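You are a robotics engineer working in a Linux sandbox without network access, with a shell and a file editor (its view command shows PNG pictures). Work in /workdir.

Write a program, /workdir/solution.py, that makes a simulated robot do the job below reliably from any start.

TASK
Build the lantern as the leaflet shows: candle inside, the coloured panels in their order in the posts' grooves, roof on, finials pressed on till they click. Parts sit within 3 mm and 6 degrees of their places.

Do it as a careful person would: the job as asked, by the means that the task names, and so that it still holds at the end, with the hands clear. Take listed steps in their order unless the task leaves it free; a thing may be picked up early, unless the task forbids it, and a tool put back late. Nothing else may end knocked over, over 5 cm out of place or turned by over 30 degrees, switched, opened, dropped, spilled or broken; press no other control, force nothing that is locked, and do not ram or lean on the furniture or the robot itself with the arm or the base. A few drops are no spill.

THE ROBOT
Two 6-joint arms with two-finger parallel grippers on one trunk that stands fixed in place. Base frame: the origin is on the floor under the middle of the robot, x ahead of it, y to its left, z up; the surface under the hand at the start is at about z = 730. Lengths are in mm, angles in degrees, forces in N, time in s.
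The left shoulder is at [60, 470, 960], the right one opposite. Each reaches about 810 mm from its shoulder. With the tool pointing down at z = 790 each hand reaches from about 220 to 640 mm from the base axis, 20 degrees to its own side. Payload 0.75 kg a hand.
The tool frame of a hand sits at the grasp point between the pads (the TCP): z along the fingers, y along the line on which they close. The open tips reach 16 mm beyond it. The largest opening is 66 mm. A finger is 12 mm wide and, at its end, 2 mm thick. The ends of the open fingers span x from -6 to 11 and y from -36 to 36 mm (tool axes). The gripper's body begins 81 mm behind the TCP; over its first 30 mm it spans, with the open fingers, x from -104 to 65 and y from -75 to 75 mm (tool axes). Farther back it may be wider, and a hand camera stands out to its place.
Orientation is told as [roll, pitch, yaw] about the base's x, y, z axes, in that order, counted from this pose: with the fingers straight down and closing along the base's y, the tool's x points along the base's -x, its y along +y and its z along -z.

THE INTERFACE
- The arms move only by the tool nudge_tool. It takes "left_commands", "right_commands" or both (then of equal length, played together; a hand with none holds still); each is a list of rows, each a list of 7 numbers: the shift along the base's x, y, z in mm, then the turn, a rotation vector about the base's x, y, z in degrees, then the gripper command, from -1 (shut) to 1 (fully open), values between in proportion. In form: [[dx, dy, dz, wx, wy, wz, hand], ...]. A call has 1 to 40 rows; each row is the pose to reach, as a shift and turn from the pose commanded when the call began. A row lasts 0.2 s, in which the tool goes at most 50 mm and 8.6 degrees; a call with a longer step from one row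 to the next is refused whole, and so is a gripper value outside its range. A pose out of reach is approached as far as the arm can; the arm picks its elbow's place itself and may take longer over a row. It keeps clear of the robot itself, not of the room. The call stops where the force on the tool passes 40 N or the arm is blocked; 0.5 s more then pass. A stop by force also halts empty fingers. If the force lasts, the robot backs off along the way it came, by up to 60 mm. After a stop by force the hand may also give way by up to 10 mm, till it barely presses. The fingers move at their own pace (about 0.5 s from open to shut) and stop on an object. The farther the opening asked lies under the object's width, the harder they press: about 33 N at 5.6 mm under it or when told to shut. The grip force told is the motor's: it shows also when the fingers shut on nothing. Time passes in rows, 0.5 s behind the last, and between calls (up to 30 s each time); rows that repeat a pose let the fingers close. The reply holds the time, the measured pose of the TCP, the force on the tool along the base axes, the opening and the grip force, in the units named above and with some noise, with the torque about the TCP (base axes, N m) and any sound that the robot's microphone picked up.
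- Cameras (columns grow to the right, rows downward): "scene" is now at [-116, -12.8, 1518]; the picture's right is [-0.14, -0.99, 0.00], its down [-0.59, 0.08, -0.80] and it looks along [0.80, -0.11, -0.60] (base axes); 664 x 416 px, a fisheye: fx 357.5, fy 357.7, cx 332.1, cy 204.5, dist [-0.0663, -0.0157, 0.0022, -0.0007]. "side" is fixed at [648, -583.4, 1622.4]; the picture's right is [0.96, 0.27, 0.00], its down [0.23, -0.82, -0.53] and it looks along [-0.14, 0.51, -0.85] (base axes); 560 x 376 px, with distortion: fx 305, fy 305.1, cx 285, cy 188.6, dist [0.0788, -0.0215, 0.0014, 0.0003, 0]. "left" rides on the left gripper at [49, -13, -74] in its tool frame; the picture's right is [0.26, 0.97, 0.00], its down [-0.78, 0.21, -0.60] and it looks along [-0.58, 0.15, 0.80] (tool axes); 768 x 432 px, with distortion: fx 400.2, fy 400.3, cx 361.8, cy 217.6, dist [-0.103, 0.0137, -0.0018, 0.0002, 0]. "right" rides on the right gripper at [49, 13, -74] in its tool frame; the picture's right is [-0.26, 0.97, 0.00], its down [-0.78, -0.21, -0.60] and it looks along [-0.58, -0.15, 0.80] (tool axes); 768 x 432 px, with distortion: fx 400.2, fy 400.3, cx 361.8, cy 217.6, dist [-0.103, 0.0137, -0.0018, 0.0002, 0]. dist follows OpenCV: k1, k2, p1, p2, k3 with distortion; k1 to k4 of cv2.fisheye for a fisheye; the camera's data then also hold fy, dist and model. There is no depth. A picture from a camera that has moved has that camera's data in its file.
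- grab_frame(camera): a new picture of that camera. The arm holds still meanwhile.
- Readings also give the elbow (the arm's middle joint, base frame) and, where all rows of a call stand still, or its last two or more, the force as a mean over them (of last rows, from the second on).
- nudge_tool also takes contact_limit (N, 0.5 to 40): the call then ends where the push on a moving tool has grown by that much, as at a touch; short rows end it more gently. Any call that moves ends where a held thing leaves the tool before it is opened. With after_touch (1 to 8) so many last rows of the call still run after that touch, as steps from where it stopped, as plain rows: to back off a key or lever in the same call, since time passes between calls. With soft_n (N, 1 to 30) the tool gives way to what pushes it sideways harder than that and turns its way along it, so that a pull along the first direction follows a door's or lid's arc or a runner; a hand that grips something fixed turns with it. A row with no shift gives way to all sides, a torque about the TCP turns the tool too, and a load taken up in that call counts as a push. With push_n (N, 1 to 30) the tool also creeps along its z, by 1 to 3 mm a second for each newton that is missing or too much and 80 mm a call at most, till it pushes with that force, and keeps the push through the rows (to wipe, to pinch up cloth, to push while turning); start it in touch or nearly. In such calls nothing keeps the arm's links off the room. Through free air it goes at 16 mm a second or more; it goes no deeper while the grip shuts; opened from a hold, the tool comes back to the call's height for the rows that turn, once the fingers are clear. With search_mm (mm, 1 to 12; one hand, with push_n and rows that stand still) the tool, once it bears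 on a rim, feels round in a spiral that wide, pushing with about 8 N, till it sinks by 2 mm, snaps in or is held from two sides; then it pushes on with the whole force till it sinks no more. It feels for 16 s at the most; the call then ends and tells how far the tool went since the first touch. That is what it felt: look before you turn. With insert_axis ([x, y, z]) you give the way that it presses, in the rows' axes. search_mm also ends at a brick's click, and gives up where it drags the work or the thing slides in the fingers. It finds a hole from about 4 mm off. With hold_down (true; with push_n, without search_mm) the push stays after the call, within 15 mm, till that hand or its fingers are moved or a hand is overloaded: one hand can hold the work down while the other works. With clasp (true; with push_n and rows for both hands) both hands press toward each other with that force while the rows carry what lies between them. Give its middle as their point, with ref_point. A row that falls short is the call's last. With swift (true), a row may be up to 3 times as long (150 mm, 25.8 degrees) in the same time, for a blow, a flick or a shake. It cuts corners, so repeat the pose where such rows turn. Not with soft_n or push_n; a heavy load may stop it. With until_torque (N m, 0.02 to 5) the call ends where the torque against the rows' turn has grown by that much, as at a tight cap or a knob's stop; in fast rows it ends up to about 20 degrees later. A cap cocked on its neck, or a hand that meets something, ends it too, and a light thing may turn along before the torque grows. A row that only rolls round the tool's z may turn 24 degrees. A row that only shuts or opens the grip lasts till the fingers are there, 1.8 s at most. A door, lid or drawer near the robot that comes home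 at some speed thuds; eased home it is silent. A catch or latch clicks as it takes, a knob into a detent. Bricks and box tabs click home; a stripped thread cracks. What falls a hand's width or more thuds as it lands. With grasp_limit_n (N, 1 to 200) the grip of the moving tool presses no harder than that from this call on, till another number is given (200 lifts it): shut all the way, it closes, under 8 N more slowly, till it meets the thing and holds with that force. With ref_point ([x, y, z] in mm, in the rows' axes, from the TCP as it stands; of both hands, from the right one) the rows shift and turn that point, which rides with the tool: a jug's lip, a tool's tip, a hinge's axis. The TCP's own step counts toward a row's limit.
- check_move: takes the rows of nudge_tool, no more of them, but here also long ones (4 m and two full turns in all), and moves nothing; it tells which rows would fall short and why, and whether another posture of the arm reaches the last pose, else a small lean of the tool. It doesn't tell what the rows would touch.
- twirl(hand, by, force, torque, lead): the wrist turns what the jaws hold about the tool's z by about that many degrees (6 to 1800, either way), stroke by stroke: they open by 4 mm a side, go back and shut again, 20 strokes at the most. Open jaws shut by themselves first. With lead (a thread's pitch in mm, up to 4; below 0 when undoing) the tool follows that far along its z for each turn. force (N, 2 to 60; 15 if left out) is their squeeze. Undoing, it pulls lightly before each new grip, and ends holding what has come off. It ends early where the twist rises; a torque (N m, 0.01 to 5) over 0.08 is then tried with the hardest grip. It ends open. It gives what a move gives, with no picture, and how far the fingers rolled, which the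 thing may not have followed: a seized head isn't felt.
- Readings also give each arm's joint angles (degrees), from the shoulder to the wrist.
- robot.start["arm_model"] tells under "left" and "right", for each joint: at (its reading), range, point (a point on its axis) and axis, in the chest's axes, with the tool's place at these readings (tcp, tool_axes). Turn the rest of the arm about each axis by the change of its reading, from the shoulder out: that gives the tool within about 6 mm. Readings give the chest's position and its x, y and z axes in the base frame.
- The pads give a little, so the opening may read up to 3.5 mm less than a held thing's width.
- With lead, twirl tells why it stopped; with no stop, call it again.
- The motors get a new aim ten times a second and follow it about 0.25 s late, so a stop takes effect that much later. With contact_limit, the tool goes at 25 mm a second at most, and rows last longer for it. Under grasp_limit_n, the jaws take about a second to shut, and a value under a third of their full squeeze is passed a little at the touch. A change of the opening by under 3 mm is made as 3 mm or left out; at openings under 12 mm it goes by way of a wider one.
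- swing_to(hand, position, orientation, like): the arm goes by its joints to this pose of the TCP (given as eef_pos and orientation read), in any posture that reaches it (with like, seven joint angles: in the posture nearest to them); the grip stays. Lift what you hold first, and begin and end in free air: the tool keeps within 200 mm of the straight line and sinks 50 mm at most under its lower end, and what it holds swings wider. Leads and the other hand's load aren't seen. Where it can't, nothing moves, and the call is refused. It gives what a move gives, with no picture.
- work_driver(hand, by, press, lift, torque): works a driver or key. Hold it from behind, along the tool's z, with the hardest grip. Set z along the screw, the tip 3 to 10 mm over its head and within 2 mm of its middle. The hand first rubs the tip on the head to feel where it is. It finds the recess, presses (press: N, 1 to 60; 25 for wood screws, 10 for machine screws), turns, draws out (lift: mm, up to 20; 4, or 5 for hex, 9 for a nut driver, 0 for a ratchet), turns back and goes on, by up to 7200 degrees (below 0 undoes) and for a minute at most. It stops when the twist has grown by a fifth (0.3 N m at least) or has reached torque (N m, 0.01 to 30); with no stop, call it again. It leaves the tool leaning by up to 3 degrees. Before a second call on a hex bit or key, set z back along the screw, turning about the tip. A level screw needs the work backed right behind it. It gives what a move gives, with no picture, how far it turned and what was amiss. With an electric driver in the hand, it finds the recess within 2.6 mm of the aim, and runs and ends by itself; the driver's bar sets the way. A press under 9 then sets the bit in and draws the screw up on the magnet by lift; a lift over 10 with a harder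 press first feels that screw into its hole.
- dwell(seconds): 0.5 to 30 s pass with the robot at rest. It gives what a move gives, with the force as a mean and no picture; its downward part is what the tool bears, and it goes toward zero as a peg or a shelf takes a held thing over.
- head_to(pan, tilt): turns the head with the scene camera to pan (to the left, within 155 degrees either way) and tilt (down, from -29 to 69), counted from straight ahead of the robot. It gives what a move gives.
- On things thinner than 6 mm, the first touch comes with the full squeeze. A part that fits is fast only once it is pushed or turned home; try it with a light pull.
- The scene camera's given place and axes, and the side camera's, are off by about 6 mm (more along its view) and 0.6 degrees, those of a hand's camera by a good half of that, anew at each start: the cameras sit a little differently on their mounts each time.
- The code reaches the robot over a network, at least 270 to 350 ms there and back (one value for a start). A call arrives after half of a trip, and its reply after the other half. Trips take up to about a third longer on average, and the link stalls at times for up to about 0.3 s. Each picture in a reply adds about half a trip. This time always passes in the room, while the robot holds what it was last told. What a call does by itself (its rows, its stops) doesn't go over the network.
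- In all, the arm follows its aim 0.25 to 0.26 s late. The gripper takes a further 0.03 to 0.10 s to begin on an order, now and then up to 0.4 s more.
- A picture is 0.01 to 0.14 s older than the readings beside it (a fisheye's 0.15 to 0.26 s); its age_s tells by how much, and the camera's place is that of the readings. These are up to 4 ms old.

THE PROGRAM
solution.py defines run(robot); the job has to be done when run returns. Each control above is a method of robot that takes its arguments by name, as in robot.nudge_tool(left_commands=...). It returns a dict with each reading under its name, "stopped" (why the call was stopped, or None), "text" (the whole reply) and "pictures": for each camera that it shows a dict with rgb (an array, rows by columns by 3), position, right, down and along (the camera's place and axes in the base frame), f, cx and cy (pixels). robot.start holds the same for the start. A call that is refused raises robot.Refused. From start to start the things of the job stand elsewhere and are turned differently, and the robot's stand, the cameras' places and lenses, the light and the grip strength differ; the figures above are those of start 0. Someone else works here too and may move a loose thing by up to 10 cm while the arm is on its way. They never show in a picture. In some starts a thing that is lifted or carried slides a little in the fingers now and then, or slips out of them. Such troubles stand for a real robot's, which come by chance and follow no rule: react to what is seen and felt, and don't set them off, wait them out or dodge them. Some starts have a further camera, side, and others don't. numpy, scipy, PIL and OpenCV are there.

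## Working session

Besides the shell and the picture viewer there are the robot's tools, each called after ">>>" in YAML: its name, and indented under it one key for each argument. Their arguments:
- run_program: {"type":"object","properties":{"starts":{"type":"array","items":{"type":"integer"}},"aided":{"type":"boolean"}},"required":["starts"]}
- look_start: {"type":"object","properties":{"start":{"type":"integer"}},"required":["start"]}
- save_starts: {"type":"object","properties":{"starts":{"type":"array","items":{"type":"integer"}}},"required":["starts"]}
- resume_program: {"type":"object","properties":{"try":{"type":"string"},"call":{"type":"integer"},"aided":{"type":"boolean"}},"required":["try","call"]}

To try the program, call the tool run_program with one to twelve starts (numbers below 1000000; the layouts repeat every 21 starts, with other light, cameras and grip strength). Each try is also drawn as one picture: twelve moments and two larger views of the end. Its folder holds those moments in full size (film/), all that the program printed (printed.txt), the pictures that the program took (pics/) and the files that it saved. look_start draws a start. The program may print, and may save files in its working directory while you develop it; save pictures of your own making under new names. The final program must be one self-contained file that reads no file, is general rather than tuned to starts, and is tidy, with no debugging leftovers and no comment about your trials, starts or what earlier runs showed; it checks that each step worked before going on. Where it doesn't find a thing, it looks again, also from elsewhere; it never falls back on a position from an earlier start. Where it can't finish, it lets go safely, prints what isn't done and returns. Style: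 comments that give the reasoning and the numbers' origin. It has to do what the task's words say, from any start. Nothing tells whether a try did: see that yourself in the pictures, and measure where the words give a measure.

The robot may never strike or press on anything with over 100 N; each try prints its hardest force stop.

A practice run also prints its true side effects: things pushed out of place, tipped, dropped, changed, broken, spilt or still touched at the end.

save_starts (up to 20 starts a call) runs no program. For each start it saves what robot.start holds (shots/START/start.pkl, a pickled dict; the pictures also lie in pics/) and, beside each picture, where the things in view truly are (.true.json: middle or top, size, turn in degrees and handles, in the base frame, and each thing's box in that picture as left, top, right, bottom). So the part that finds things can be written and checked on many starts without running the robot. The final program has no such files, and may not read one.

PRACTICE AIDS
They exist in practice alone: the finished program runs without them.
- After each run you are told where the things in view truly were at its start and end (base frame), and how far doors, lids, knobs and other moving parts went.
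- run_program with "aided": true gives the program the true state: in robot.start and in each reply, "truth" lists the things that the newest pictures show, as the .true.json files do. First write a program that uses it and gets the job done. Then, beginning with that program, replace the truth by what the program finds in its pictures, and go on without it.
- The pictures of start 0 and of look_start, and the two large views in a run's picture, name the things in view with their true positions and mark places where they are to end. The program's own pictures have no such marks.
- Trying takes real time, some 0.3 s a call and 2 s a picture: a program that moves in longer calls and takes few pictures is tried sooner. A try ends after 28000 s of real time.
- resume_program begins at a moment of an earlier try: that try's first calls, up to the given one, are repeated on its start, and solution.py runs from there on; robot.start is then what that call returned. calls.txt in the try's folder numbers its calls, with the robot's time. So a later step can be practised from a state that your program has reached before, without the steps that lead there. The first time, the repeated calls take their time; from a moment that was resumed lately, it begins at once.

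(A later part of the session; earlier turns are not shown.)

>>> run_program:
  starts: [114,115,116,117,118,119,120,122,123,124,125,126]
  aided: true

```text
start 114: the program ran to its end; ended at 1763 s after 1021 calls; force stops 0; side effects: none; picture: runs/030_start114/film.png
truly, at the start (base frame, mm): lantern base middle [540.0, -104.0, 741.0], turned -92.0 degrees; candle holder middle [376.0, 309.0, 745.0], turned 14.0 degrees; battery candle middle [464.0, 181.0, 754.0], turned 149.0 degrees; grooved post middle [593.0, 253.0, 812.0], turned -90.0 degrees; red panel middle [558.0, -277.0, 792.0], turned -90.0 degrees; grooved post middle [593.0, 193.0, 812.0], turned 0.0 degrees; yellow panel middle [470.0, -277.0, 792.0], turned -90.0 degrees; grooved post middle [593.0, 133.0, 812.0], turned 0.0 degrees; green panel middle [602.0, -277.0, 792.0], turned -90.0 degrees; grooved post middle [593.0, 73.0, 812.0], turned -90.0 degrees; blue panel middle [514.0, -277.0, 792.0], turned -90.0 degrees; domed roof middle [538.0, -417.0, 766.0], turned -90.0 degrees; brass finial middle [473.0, 123.0, 751.0], turned -90.0 degrees; brass finial middle [473.0, 68.0, 751.0], turned -90.0 degrees; brass finial middle [525.0, 123.0, 751.0], turned -90.0 degrees; brass finial middle [525.0, 68.0, 751.0], turned -90.0 degrees
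truly, at the end (base frame, mm): lantern base middle [329.0, -21.0, 741.0], turned -95.0 degrees; candle holder middle [328.0, -21.0, 753.0], turned -47.0 degrees; battery candle middle [328.0, -21.0, 779.0], turned 153.0 degrees; grooved post middle [283.0, 33.0, 813.0], turned -95.0 degrees; red panel middle [278.0, -18.0, 808.0], turned -95.0 degrees; grooved post middle [374.0, -76.0, 813.0], turned 85.0 degrees; yellow panel middle [324.0, -72.0, 808.0], turned 175.0 degrees; grooved post middle [274.0, -67.0, 812.0], turned -5.0 degrees; green panel middle [378.0, -26.0, 808.0], turned -95.0 degrees; grooved post middle [383.0, 24.0, 812.0], turned 175.0 degrees; blue panel middle [332.0, 28.0, 808.0], turned 175.0 degrees; domed roof middle [328.0, -22.0, 897.0], turned -5.0 degrees; brass finial middle [283.0, 34.0, 891.0], turned -110.0 degrees; brass finial middle [274.0, -67.0, 891.0], turned -66.0 degrees; brass finial middle [383.0, 24.0, 891.0], turned -79.0 degrees; brass finial middle [374.0, -76.0, 891.0], turned -125.0 degrees
Trouble: the holder is not where it was
Trouble: the yellow panel is not where it was
The lantern is built.
cpu 227 s, 216 pictures, last: done, press [25, 25, 22, 27]

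start 115: the program ran to its end; ended at 1676 s after 945 calls; force stops 0; side effects: none; picture: runs/030_start115/film.png
truly, at the start (base frame, mm): lantern base middle [535.0, -117.0, 741.0], turned -89.0 degrees; candle holder middle [376.0, 204.0, 745.0], turned -125.0 degrees; battery candle middle [350.0, 274.0, 748.0], turned -86.0 degrees; grooved post middle [593.0, 253.0, 812.0], turned -90.0 degrees; red panel middle [581.0, -281.0, 792.0], turned -93.0 degrees; grooved post middle [593.0, 193.0, 812.0], turned 0.0 degrees; yellow panel middle [493.0, -276.0, 792.0], turned -93.0 degrees; grooved post middle [593.0, 133.0, 812.0], turned 0.0 degrees; green panel middle [625.0, -284.0, 792.0], turned -93.0 degrees; grooved post middle [593.0, 73.0, 812.0], turned -90.0 degrees; blue panel middle [537.0, -279.0, 792.0], turned -93.0 degrees; domed roof middle [553.0, -420.0, 766.0], turned -93.0 degrees; brass finial middle [473.0, 123.0, 751.0], turned -90.0 degrees; brass finial middle [473.0, 68.0, 751.0], turned -90.0 degrees; brass finial middle [525.0, 123.0, 751.0], turned -90.0 degrees; brass finial middle [525.0, 68.0, 751.0], turned -90.0 degrees
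truly, at the end (base frame, mm): lantern base middle [327.0, -14.0, 741.0], turned -90.0 degrees; candle holder middle [328.0, -15.0, 753.0], turned -140.0 degrees; battery candle middle [329.0, -16.0, 779.0], turned -131.0 degrees; grooved post middle [277.0, 36.0, 812.0], turned -90.0 degrees; red panel middle [278.0, -14.0, 808.0], turned -90.0 degrees; grooved post middle [377.0, -64.0, 812.0], turned 87.0 degrees; yellow panel middle [326.0, -64.0, 808.0], turned 180.0 degrees; grooved post middle [277.0, -64.0, 812.0], turned -1.0 degrees; green panel middle [378.0, -14.0, 808.0], turned -91.0 degrees; grooved post middle [377.0, 36.0, 812.0], turned 180.0 degrees; blue panel middle [328.0, 36.0, 808.0], turned 179.0 degrees; domed roof middle [327.0, -14.0, 897.0], turned 0.0 degrees; brass finial middle [377.0, 36.0, 891.0], turned -135.0 degrees; brass finial middle [277.0, -64.0, 891.0], turned -74.0 degrees; brass finial middle [278.0, 36.0, 891.0], turned -121.0 degrees; brass finial middle [377.0, -64.0, 891.0], turned -105.0 degrees
Trouble: the base is not where it was
Trouble: the blue panel is not where it was
The lantern is built.
cpu 220 s, 190 pictures, last: done, press [23, 28, 26]

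start 116: the program ran to its end; ended at 1719 s after 1022 calls; force stops 0; side effects: none; picture: runs/030_start116/film.png
truly, at the start (base frame, mm): lantern base middle [569.0, -105.0, 741.0], turned -97.0 degrees; candle holder middle [454.0, 213.0, 751.0], turned -34.0 degrees; battery candle middle [365.0, 216.0, 748.0], turned 129.0 degrees; grooved post middle [593.0, 253.0, 812.0], turned -90.0 degrees; red panel middle [556.0, -285.0, 792.0], turned -92.0 degrees; grooved post middle [593.0, 193.0, 812.0], turned 0.0 degrees; yellow panel middle [468.0, -281.0, 792.0], turned -92.0 degrees; grooved post middle [593.0, 133.0, 812.0], turned 0.0 degrees; green panel middle [600.0, -287.0, 792.0], turned -92.0 degrees; grooved post middle [593.0, 73.0, 812.0], turned -90.0 degrees; blue panel middle [512.0, -283.0, 792.0], turned -92.0 degrees; domed roof middle [531.0, -424.0, 766.0], turned -92.0 degrees; brass finial middle [473.0, 123.0, 751.0], turned -90.0 degrees; brass finial middle [473.0, 68.0, 751.0], turned -90.0 degrees; brass finial middle [525.0, 123.0, 751.0], turned -90.0 degrees; brass finial middle [525.0, 68.0, 751.0], turned -90.0 degrees
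truly, at the end (base frame, mm): lantern base middle [312.0, -13.0, 741.0], turned -91.0 degrees; candle holder middle [312.0, -13.0, 753.0], turned -64.0 degrees; battery candle middle [313.0, -14.0, 779.0], turned 112.0 degrees; grooved post middle [262.0, 38.0, 813.0], turned -90.0 degrees; red panel middle [261.0, -12.0, 808.0], turned -91.0 degrees; grooved post middle [361.0, -64.0, 813.0], turned 89.0 degrees; yellow panel middle [311.0, -64.0, 808.0], turned 179.0 degrees; grooved post middle [261.0, -62.0, 812.0], turned -1.0 degrees; green panel middle [361.0, -14.0, 808.0], turned -91.0 degrees; grooved post middle [363.0, 37.0, 812.0], turned 178.0 degrees; blue panel middle [313.0, 37.0, 808.0], turned 179.0 degrees; domed roof middle [312.0, -13.0, 897.0], turned 0.0 degrees; brass finial middle [363.0, 37.0, 891.0], turned -102.0 degrees; brass finial middle [262.0, 38.0, 891.0], turned -121.0 degrees; brass finial middle [261.0, -62.0, 891.0], turned -92.0 degrees; brass finial middle [361.0, -64.0, 891.0], turned -110.0 degrees
The lantern is built.
cpu 227 s, 210 pictures, last: done, press [16, 19, 22, 6]

start 117: the program ran to its end; ended at 1732 s after 954 calls; force stops 0; side effects: none; picture: runs/030_start117/film.png
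truly, at the start (base frame, mm): lantern base middle [528.0, -97.0, 741.0], turned -90.0 degrees; candle holder middle [375.0, 307.0, 745.0], turned 58.0 degrees; battery candle middle [313.0, 202.0, 748.0], turned -118.0 degrees; grooved post middle [593.0, 253.0, 812.0], turned -90.0 degrees; red panel middle [548.0, -276.0, 792.0], turned -90.0 degrees; grooved post middle [593.0, 193.0, 812.0], turned 0.0 degrees; yellow panel middle [460.0, -276.0, 792.0], turned -90.0 degrees; grooved post middle [593.0, 133.0, 812.0], turned 0.0 degrees; green panel middle [592.0, -276.0, 792.0], turned -90.0 degrees; grooved post middle [593.0, 73.0, 812.0], turned -90.0 degrees; blue panel middle [504.0, -276.0, 792.0], turned -90.0 degrees; domed roof middle [528.0, -416.0, 766.0], turned -90.0 degrees; brass finial middle [473.0, 123.0, 751.0], turned -90.0 degrees; brass finial middle [473.0, 68.0, 751.0], turned -90.0 degrees; brass finial middle [525.0, 123.0, 751.0], turned -90.0 degrees; brass finial middle [525.0, 68.0, 751.0], turned -90.0 degrees
truly, at the end (base frame, mm): lantern base middle [320.0, -8.0, 741.0], turned -88.0 degrees; candle holder middle [320.0, -9.0, 753.0], turned 29.0 degrees; battery candle middle [320.0, -10.0, 779.0], turned -132.0 degrees; grooved post middle [268.0, 41.0, 813.0], turned -88.0 degrees; red panel middle [271.0, -10.0, 808.0], turned -88.0 degrees; grooved post middle [372.0, -57.0, 813.0], turned 92.0 degrees; yellow panel middle [322.0, -58.0, 808.0], turned -179.0 degrees; grooved post middle [272.0, -60.0, 812.0], turned 2.0 degrees; green panel middle [370.0, -7.0, 808.0], turned -88.0 degrees; grooved post middle [368.0, 44.0, 812.0], turned -178.0 degrees; blue panel middle [318.0, 42.0, 808.0], turned 2.0 degrees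; domed roof middle [320.0, -8.0, 897.0], turned 1.0 degrees; brass finial middle [268.0, 41.0, 891.0], turned -134.0 degrees; brass finial middle [368.0, 44.0, 891.0], turned -118.0 degrees; brass finial middle [272.0, -60.0, 891.0], turned -106.0 degrees; brass finial middle [372.0, -58.0, 891.0], turned -107.0 degrees
Trouble: the base is not where it was
The lantern is built.
cpu 227 s, 204 pictures, last: done, press [23, 25, 18, 7]

start 118: the program ran to its end; ended at 1616 s after 855 calls; force stops 0; side effects: lantern panel0 is still touched; picture: runs/030_start118/film.png
truly, at the start (base frame, mm): lantern base middle [571.0, -111.0, 741.0], turned -89.0 degrees; candle holder middle [287.0, 199.0, 745.0], turned 51.0 degrees; battery candle middle [478.0, 206.0, 754.0], turned -70.0 degrees; grooved post middle [593.0, 253.0, 812.0], turned -90.0 degrees; red panel middle [558.0, -277.0, 792.0], turned -90.0 degrees; grooved post middle [593.0, 193.0, 812.0], turned 0.0 degrees; yellow panel middle [470.0, -277.0, 792.0], turned -90.0 degrees; grooved post middle [593.0, 133.0, 812.0], turned 0.0 degrees; green panel middle [602.0, -277.0, 792.0], turned -90.0 degrees; grooved post middle [593.0, 73.0, 812.0], turned -90.0 degrees; blue panel middle [514.0, -277.0, 792.0], turned -90.0 degrees; domed roof middle [538.0, -417.0, 766.0], turned -90.0 degrees; brass finial middle [473.0, 123.0, 751.0], turned -90.0 degrees; brass finial middle [473.0, 68.0, 751.0], turned -90.0 degrees; brass finial middle [525.0, 123.0, 751.0], turned -90.0 degrees; brass finial middle [525.0, 68.0, 751.0], turned -90.0 degrees
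truly, at the end (base frame, mm): lantern base middle [323.0, -71.0, 741.0], turned -58.0 degrees; candle holder middle [322.0, -72.0, 753.0], turned 65.0 degrees; battery candle middle [316.0, -113.0, 777.0], turned -44.0 degrees; grooved post middle [246.0, -184.0, 741.0], turned 75.0 degrees; red panel middle [240.0, -118.0, 780.0], turned -59.0 degrees; grooved post middle [392.0, -87.0, 812.0], turned 122.0 degrees; yellow panel middle [350.0, -114.0, 808.0], turned -148.0 degrees; grooved post middle [308.0, -140.0, 812.0], turned 31.0 degrees; green panel middle [365.0, -44.0, 808.0], turned -58.0 degrees; grooved post middle [339.0, -2.0, 812.0], turned -148.0 degrees; blue panel middle [276.0, -4.0, 749.0], turned 32.0 degrees; domed roof middle [536.0, -417.0, 766.0], turned -90.0 degrees; brass finial middle [472.0, 123.0, 751.0], turned -90.0 degrees; brass finial middle [472.0, 68.0, 751.0], turned -90.0 degrees; brass finial middle [524.0, 123.0, 751.0], turned -90.0 degrees; brass finial middle [524.0, 68.0, 751.0], turned -90.0 degrees
Trouble: the red panel sticks
Trouble: the right hand has no free way
Trouble: the base is not where it was
Trouble: the red panel is not where it was
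Trouble: the red panel is not where it was
Trouble: the red panel is not where it was
Trouble: the red panel is not where it was
Trouble: the red panel is not where it was
Not done: a red panel is not in place; a roof is not in place; a finial is not in place; a finial is not in place; a finial is not in place; a finial is not in place; not all finials have clicked
cpu 185 s, 186 pictures, last: take red panel, press None

start 119: the program ran to its end; ended at 1598 s after 925 calls; force stops 0; side effects: none; picture: runs/030_start119/film.png
truly, at the start (base frame, mm): lantern base middle [590.0, -114.0, 741.0], turned -95.0 degrees; candle holder middle [500.0, 353.0, 745.0], turned 95.0 degrees; battery candle middle [390.0, 197.0, 748.0], turned 107.0 degrees; grooved post middle [593.0, 253.0, 812.0], turned -90.0 degrees; red panel middle [558.0, -277.0, 792.0], turned -90.0 degrees; grooved post middle [593.0, 193.0, 812.0], turned 0.0 degrees; yellow panel middle [470.0, -277.0, 792.0], turned -90.0 degrees; grooved post middle [593.0, 133.0, 812.0], turned 0.0 degrees; green panel middle [602.0, -277.0, 792.0], turned -90.0 degrees; grooved post middle [593.0, 73.0, 812.0], turned -90.0 degrees; blue panel middle [514.0, -277.0, 792.0], turned -90.0 degrees; domed roof middle [538.0, -417.0, 766.0], turned -90.0 degrees; brass finial middle [473.0, 123.0, 751.0], turned -90.0 degrees; brass finial middle [473.0, 68.0, 751.0], turned -90.0 degrees; brass finial middle [525.0, 123.0, 751.0], turned -90.0 degrees; brass finial middle [525.0, 68.0, 751.0], turned -90.0 degrees
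truly, at the end (base frame, mm): lantern base middle [320.0, -7.0, 741.0], turned -89.0 degrees; candle holder middle [319.0, -8.0, 753.0], turned 50.0 degrees; battery candle middle [318.0, -8.0, 779.0], turned 93.0 degrees; grooved post middle [269.0, 42.0, 812.0], turned -89.0 degrees; red panel middle [270.0, -8.0, 808.0], turned -89.0 degrees; grooved post middle [371.0, -57.0, 813.0], turned 90.0 degrees; yellow panel middle [320.0, -58.0, 808.0], turned -179.0 degrees; grooved post middle [271.0, -58.0, 812.0], turned 1.0 degrees; green panel middle [370.0, -6.0, 808.0], turned -89.0 degrees; grooved post middle [369.0, 43.0, 812.0], turned -180.0 degrees; blue panel middle [319.0, 43.0, 808.0], turned 1.0 degrees; domed roof middle [320.0, -7.0, 897.0], turned 1.0 degrees; brass finial middle [369.0, 43.0, 891.0], turned -103.0 degrees; brass finial middle [269.0, 42.0, 891.0], turned -119.0 degrees; brass finial middle [271.0, -58.0, 891.0], turned -131.0 degrees; brass finial middle [371.0, -57.0, 891.0], turned -104.0 degrees
The lantern is built.
cpu 215 s, 178 pictures, last: done, press [28, 23, 22, 28]

start 120: the program ran to its end; ended at 2114 s after 1150 calls; force stops 0; side effects: none; picture: runs/030_start120/film.png
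truly, at the start (base frame, mm): lantern base middle [543.0, -103.0, 741.0], turned -92.0 degrees; candle holder middle [419.0, 250.0, 747.0], turned 118.0 degrees; battery candle middle [331.0, 326.0, 748.0], turned 98.0 degrees; grooved post middle [593.0, 253.0, 812.0], turned -90.0 degrees; red panel middle [533.0, -277.0, 792.0], turned -90.0 degrees; grooved post middle [593.0, 193.0, 812.0], turned 0.0 degrees; yellow panel middle [445.0, -277.0, 792.0], turned -90.0 degrees; grooved post middle [593.0, 133.0, 812.0], turned 0.0 degrees; green panel middle [577.0, -277.0, 792.0], turned -90.0 degrees; grooved post middle [593.0, 73.0, 812.0], turned -90.0 degrees; blue panel middle [489.0, -277.0, 792.0], turned -90.0 degrees; domed roof middle [514.0, -417.0, 766.0], turned -90.0 degrees; brass finial middle [473.0, 123.0, 751.0], turned -90.0 degrees; brass finial middle [473.0, 68.0, 751.0], turned -90.0 degrees; brass finial middle [525.0, 123.0, 751.0], turned -90.0 degrees; brass finial middle [525.0, 68.0, 751.0], turned -90.0 degrees
truly, at the end (base frame, mm): lantern base middle [306.0, 10.0, 741.0], turned -95.0 degrees; candle holder middle [306.0, 10.0, 753.0], turned 83.0 degrees; battery candle middle [306.0, 9.0, 779.0], turned 63.0 degrees; grooved post middle [260.0, 64.0, 813.0], turned -95.0 degrees; red panel middle [256.0, 15.0, 808.0], turned -95.0 degrees; grooved post middle [352.0, -44.0, 813.0], turned 82.0 degrees; yellow panel middle [301.0, -40.0, 808.0], turned 175.0 degrees; grooved post middle [252.0, -36.0, 812.0], turned -6.0 degrees; green panel middle [356.0, 6.0, 808.0], turned -95.0 degrees; grooved post middle [360.0, 56.0, 812.0], turned 175.0 degrees; blue panel middle [309.0, 60.0, 808.0], turned 176.0 degrees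; domed roof middle [306.0, 10.0, 897.0], turned -5.0 degrees; brass finial middle [260.0, 65.0, 891.0], turned -109.0 degrees; brass finial middle [360.0, 56.0, 891.0], turned -115.0 degrees; brass finial middle [252.0, -36.0, 891.0], turned -137.0 degrees; brass finial middle [352.0, -45.0, 891.0], turned -109.0 degrees
Trouble: the yellow panel does not sit right
Trouble: the base is not where it was
Trouble: the yellow panel sticks
The lantern is built.
cpu 269 s, 226 pictures, last: done, press [17, 22, 21, 28]

start 122: the program ran to its end; ended at 1590 s after 884 calls; force stops 0; side effects: none; picture: runs/030_start122/film.png
truly, at the start (base frame, mm): lantern base middle [551.0, -95.0, 741.0], turned -86.0 degrees; candle holder middle [321.0, 261.0, 745.0], turned 13.0 degrees; battery candle middle [494.0, 253.0, 754.0], turned -29.0 degrees; grooved post middle [593.0, 253.0, 812.0], turned -90.0 degrees; red panel middle [558.0, -277.0, 792.0], turned -90.0 degrees; grooved post middle [593.0, 193.0, 812.0], turned 0.0 degrees; yellow panel middle [470.0, -277.0, 792.0], turned -90.0 degrees; grooved post middle [593.0, 133.0, 812.0], turned 0.0 degrees; green panel middle [602.0, -277.0, 792.0], turned -90.0 degrees; grooved post middle [593.0, 73.0, 812.0], turned -90.0 degrees; blue panel middle [514.0, -277.0, 792.0], turned -90.0 degrees; domed roof middle [538.0, -417.0, 766.0], turned -90.0 degrees; brass finial middle [473.0, 123.0, 751.0], turned -90.0 degrees; brass finial middle [473.0, 68.0, 751.0], turned -90.0 degrees; brass finial middle [525.0, 123.0, 751.0], turned -90.0 degrees; brass finial middle [525.0, 68.0, 751.0], turned -90.0 degrees
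truly, at the end (base frame, mm): lantern base middle [317.0, -11.0, 741.0], turned -89.0 degrees; candle holder middle [318.0, -12.0, 753.0], turned -2.0 degrees; battery candle middle [318.0, -13.0, 779.0], turned -132.0 degrees; grooved post middle [267.0, 38.0, 813.0], turned -90.0 degrees; red panel middle [268.0, -13.0, 808.0], turned -89.0 degrees; grooved post middle [368.0, -60.0, 813.0], turned 91.0 degrees; yellow panel middle [319.0, -61.0, 808.0], turned -179.0 degrees; grooved post middle [269.0, -63.0, 812.0], turned 1.0 degrees; green panel middle [368.0, -11.0, 808.0], turned -89.0 degrees; grooved post middle [366.0, 40.0, 812.0], turned -179.0 degrees; blue panel middle [316.0, 39.0, 808.0], turned -178.0 degrees; domed roof middle [318.0, -12.0, 897.0], turned 1.0 degrees; brass finial middle [366.0, 40.0, 891.0], turned -103.0 degrees; brass finial middle [267.0, 38.0, 891.0], turned -120.0 degrees; brass finial middle [269.0, -63.0, 891.0], turned -105.0 degrees; brass finial middle [368.0, -60.0, 891.0], turned -105.0 degrees
The lantern is built.
cpu 211 s, 174 pictures, last: done, press [27, 27, 16, 8]

start 123: the program ran to its end; ended at 1768 s after 953 calls; force stops 0; side effects: none; picture: runs/030_start123/film.png
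truly, at the start (base frame, mm): lantern base middle [562.0, -91.0, 741.0], turned -76.0 degrees; candle holder middle [373.0, 249.0, 745.0], turned 141.0 degrees; battery candle middle [467.0, 252.0, 754.0], turned -58.0 degrees; grooved post middle [593.0, 253.0, 812.0], turned -90.0 degrees; red panel middle [538.0, -275.0, 792.0], turned -89.0 degrees; grooved post middle [593.0, 193.0, 812.0], turned 0.0 degrees; yellow panel middle [450.0, -277.0, 792.0], turned -89.0 degrees; grooved post middle [593.0, 133.0, 812.0], turned 0.0 degrees; green panel middle [582.0, -275.0, 792.0], turned -89.0 degrees; grooved post middle [593.0, 73.0, 812.0], turned -90.0 degrees; blue panel middle [494.0, -276.0, 792.0], turned -89.0 degrees; domed roof middle [521.0, -415.0, 766.0], turned -89.0 degrees; brass finial middle [473.0, 123.0, 751.0], turned -90.0 degrees; brass finial middle [473.0, 68.0, 751.0], turned -90.0 degrees; brass finial middle [525.0, 123.0, 751.0], turned -90.0 degrees; brass finial middle [525.0, 68.0, 751.0], turned -90.0 degrees
truly, at the end (base frame, mm): lantern base middle [318.0, -14.0, 741.0], turned -2.0 degrees; candle holder middle [319.0, -15.0, 753.0], turned 122.0 degrees; battery candle middle [320.0, -17.0, 779.0], turned -70.0 degrees; grooved post middle [270.0, 37.0, 812.0], turned -88.0 degrees; red panel middle [269.0, -13.0, 808.0], turned -92.0 degrees; grooved post middle [367.0, -66.0, 812.0], turned 87.0 degrees; yellow panel middle [317.0, -64.0, 808.0], turned 178.0 degrees; grooved post middle [267.0, -63.0, 812.0], turned -2.0 degrees; green panel middle [369.0, -16.0, 808.0], turned -92.0 degrees; grooved post middle [370.0, 34.0, 812.0], turned 176.0 degrees; blue panel middle [320.0, 36.0, 808.0], turned 179.0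 degrees; domed roof middle [318.0, -14.0, 897.0], turned -2.0 degrees; brass finial middle [270.0, 37.0, 891.0], turned -108.0 degrees; brass finial middle [370.0, 34.0, 891.0], turned -108.0 degrees; brass finial middle [267.0, -63.0, 891.0], turned -107.0 degrees; brass finial middle [367.0, -66.0, 891.0], turned -107.0 degrees
Trouble: the base is not where it was
The lantern is built.
cpu 226 s, 194 pictures, last: done, press [14, 3, 17, 3]

start 124: the program ran to its end; ended at 1562 s after 860 calls; force stops 1, the hardest at 40 N; side effects: none; picture: runs/030_start124/film.png
truly, at the start (base frame, mm): lantern base middle [552.0, -110.0, 741.0], turned -84.0 degrees; candle holder middle [343.0, 254.0, 745.0], turned 58.0 degrees; battery candle middle [498.0, 193.0, 754.0], turned -90.0 degrees; grooved post middle [593.0, 253.0, 812.0], turned -90.0 degrees; red panel middle [556.0, -282.0, 792.0], turned -91.0 degrees; grooved post middle [593.0, 193.0, 812.0], turned 0.0 degrees; yellow panel middle [468.0, -281.0, 792.0], turned -91.0 degrees; grooved post middle [593.0, 133.0, 812.0], turned 0.0 degrees; green panel middle [600.0, -282.0, 792.0], turned -91.0 degrees; grooved post middle [593.0, 73.0, 812.0], turned -90.0 degrees; blue panel middle [512.0, -281.0, 792.0], turned -91.0 degrees; domed roof middle [535.0, -421.0, 766.0], turned -91.0 degrees; brass finial middle [473.0, 123.0, 751.0], turned -90.0 degrees; brass finial middle [473.0, 68.0, 751.0], turned -90.0 degrees; brass finial middle [525.0, 123.0, 751.0], turned -90.0 degrees; brass finial middle [525.0, 68.0, 751.0], turned -90.0 degrees
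truly, at the end (base frame, mm): lantern base middle [318.0, -10.0, 741.0], turned -89.0 degrees; candle holder middle [318.0, -11.0, 753.0], turned 42.0 degrees; battery candle middle [318.0, -12.0, 779.0], turned -29.0 degrees; grooved post middle [268.0, 39.0, 813.0], turned -89.0 degrees; red panel middle [268.0, -12.0, 808.0], turned -89.0 degrees; grooved post middle [370.0, -61.0, 813.0], turned 91.0 degrees; yellow panel middle [320.0, -61.0, 808.0], turned -179.0 degrees; grooved post middle [269.0, -61.0, 812.0], turned 1.0 degrees; green panel middle [368.0, -10.0, 808.0], turned -89.0 degrees; grooved post middle [368.0, 40.0, 812.0], turned -179.0 degrees; blue panel middle [318.0, 40.0, 808.0], turned -179.0 degrees; domed roof middle [319.0, -11.0, 897.0], turned 1.0 degrees; brass finial middle [268.0, 39.0, 891.0], turned -103.0 degrees; brass finial middle [368.0, 40.0, 891.0], turned -119.0 degrees; brass finial middle [269.0, -61.0, 891.0], turned -105.0 degrees; brass finial middle [370.0, -61.0, 891.0], turned -105.0 degrees
Trouble: the yellow panel is not where it was
The lantern is built.
cpu 212 s, 170 pictures, last: done, press [28, 37, 25]

start 125: the program ran to its end; ended at 1597 s after 894 calls; force stops 0; side effects: none; picture: runs/030_start125/film.png
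truly, at the start (base frame, mm): lantern base middle [591.0, -97.0, 741.0], turned -177.0 degrees; candle holder middle [304.0, 189.0, 745.0], turned 35.0 degrees; battery candle middle [498.0, 193.0, 754.0], turned -90.0 degrees; grooved post middle [593.0, 253.0, 812.0], turned -90.0 degrees; red panel middle [552.0, -279.0, 792.0], turned -92.0 degrees; grooved post middle [593.0, 193.0, 812.0], turned 0.0 degrees; yellow panel middle [464.0, -275.0, 792.0], turned -92.0 degrees; grooved post middle [593.0, 133.0, 812.0], turned 0.0 degrees; green panel middle [596.0, -281.0, 792.0], turned -92.0 degrees; grooved post middle [593.0, 73.0, 812.0], turned -90.0 degrees; blue panel middle [508.0, -277.0, 792.0], turned -92.0 degrees; domed roof middle [527.0, -418.0, 766.0], turned -92.0 degrees; brass finial middle [473.0, 123.0, 751.0], turned -90.0 degrees; brass finial middle [473.0, 68.0, 751.0], turned -90.0 degrees; brass finial middle [525.0, 123.0, 751.0], turned -90.0 degrees; brass finial middle [525.0, 68.0, 751.0], turned -90.0 degrees
truly, at the end (base frame, mm): lantern base middle [321.0, -9.0, 741.0], turned 179.0 degrees; candle holder middle [321.0, -10.0, 753.0], turned 18.0 degrees; battery candle middle [321.0, -10.0, 779.0], turned -31.0 degrees; grooved post middle [272.0, 43.0, 813.0], turned -91.0 degrees; red panel middle [271.0, -8.0, 808.0], turned -91.0 degrees; grooved post middle [370.0, -60.0, 813.0], turned 86.0 degrees; yellow panel middle [320.0, -58.0, 808.0], turned 179.0 degrees; grooved post middle [270.0, -58.0, 812.0], turned -1.0 degrees; green panel middle [371.0, -10.0, 808.0], turned -91.0 degrees; grooved post middle [372.0, 40.0, 812.0], turned 179.0 degrees; blue panel middle [322.0, 41.0, 808.0], turned 178.0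 degrees; domed roof middle [320.0, -9.0, 897.0], turned -1.0 degrees; brass finial middle [372.0, 40.0, 891.0], turned -108.0 degrees; brass finial middle [272.0, 43.0, 891.0], turned -121.0 degrees; brass finial middle [270.0, -58.0, 891.0], turned -107.0 degrees; brass finial middle [370.0, -60.0, 891.0], turned -108.0 degrees
The lantern is built.
cpu 210 s, 176 pictures, last: done, press [29, 17, 21, 29]

start 126: the program ran to its end; ended at 1735 s after 973 calls; force stops 0; side effects: none; picture: runs/030_start126/film.png
truly, at the start (base frame, mm): lantern base middle [564.0, -75.0, 741.0], turned -90.0 degrees; candle holder middle [498.0, 263.0, 751.0], turned -90.0 degrees; battery candle middle [498.0, 193.0, 754.0], turned -90.0 degrees; grooved post middle [593.0, 253.0, 812.0], turned -90.0 degrees; red panel middle [558.0, -277.0, 792.0], turned -90.0 degrees; grooved post middle [593.0, 193.0, 812.0], turned 0.0 degrees; yellow panel middle [470.0, -277.0, 792.0], turned -90.0 degrees; grooved post middle [593.0, 133.0, 812.0], turned 0.0 degrees; green panel middle [602.0, -277.0, 792.0], turned -90.0 degrees; grooved post middle [593.0, 73.0, 812.0], turned -90.0 degrees; blue panel middle [514.0, -277.0, 792.0], turned -90.0 degrees; domed roof middle [538.0, -417.0, 766.0], turned -90.0 degrees; brass finial middle [473.0, 123.0, 751.0], turned -90.0 degrees; brass finial middle [473.0, 68.0, 751.0], turned -90.0 degrees; brass finial middle [525.0, 123.0, 751.0], turned -90.0 degrees; brass finial middle [525.0, 68.0, 751.0], turned -90.0 degrees
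truly, at the end (base frame, mm): lantern base middle [325.0, -14.0, 741.0], turned -92.0 degrees; candle holder middle [324.0, -14.0, 753.0], turned 164.0 degrees; battery candle middle [324.0, -15.0, 779.0], turned -17.0 degrees; grooved post middle [276.0, 38.0, 812.0], turned -91.0 degrees; red panel middle [275.0, -12.0, 808.0], turned -91.0 degrees; grooved post middle [374.0, -65.0, 813.0], turned 88.0 degrees; yellow panel middle [324.0, -64.0, 808.0], turned 178.0 degrees; grooved post middle [274.0, -62.0, 812.0], turned -2.0 degrees; green panel middle [375.0, -16.0, 808.0], turned -91.0 degrees; grooved post middle [376.0, 35.0, 812.0], turned 176.0 degrees; blue panel middle [326.0, 37.0, 808.0], turned -2.0 degrees; domed roof middle [325.0, -14.0, 897.0], turned -2.0 degrees; brass finial middle [376.0, 35.0, 891.0], turned -90.0 degrees; brass finial middle [374.0, -66.0, 891.0], turned -58.0 degrees; brass finial middle [276.0, 38.0, 891.0], turned -91.0 degrees; brass finial middle [274.0, -62.0, 891.0], turned -93.0 degrees
Trouble: the yellow panel is not where it was
The lantern is built.
cpu 211 s, 183 pictures, last: done, press [27, 21, 12, 32]
```

```bash
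cd /workdir && ls && ls runs | tail -15 && cat build.sh lg.sh && wc -l src/*.py
```

```text
bak
build.sh
col.pkl
det_data.py
det_test.py
dev.py
dev_vis.py
ed.py
err.pkl
ex_lib.py
kin.py
left.pkl
lg.sh
lib.py
meas.py
old
pics
q.py
runs
shots
show.py
solution.py
src
start0
tl.py
v
x0.py
x1.py
x2.py
x3.py
x4.py
x5.py
029_start111
029_start112
029_start113
030_start114
030_start115
030_start116
030_start117
030_start118
030_start119
030_start120
030_start122
030_start123
030_start124
030_start125
030_start126
#!/bin/bash
# build.sh [main.py]: with a main file a development build, else the final one
cd /workdir; if [ -n "$1" ]; then cat src/p*.py dev.py $1 > solution.py; else cat src/p*.py > solution.py; fi
python3 -c "import solution" && (cat src/p*.py dev.py > lib.py)
#!/bin/bash
# lg.sh RUN [from-regex] [n]: compact log
f=$(ls -d runs/$1*)/dev.txt
grep -v '^   \(steer\|peck\|rub\)' $f | awk -v pat="${2:-.}" '$0~pat{p=1} p' | grep -v "${4:-^$}" | head -${3:-60} | cut -c1-165
  155 src/p1_geometry.py
  229 src/p2_shapes.py
  176 src/p3_vision.py
  240 src/p4_belief.py
  204 src/p5_rig.py
  312 src/p6_skills.py
  213 src/p7_search.py
  227 src/p8_job.py
 1756 total
```

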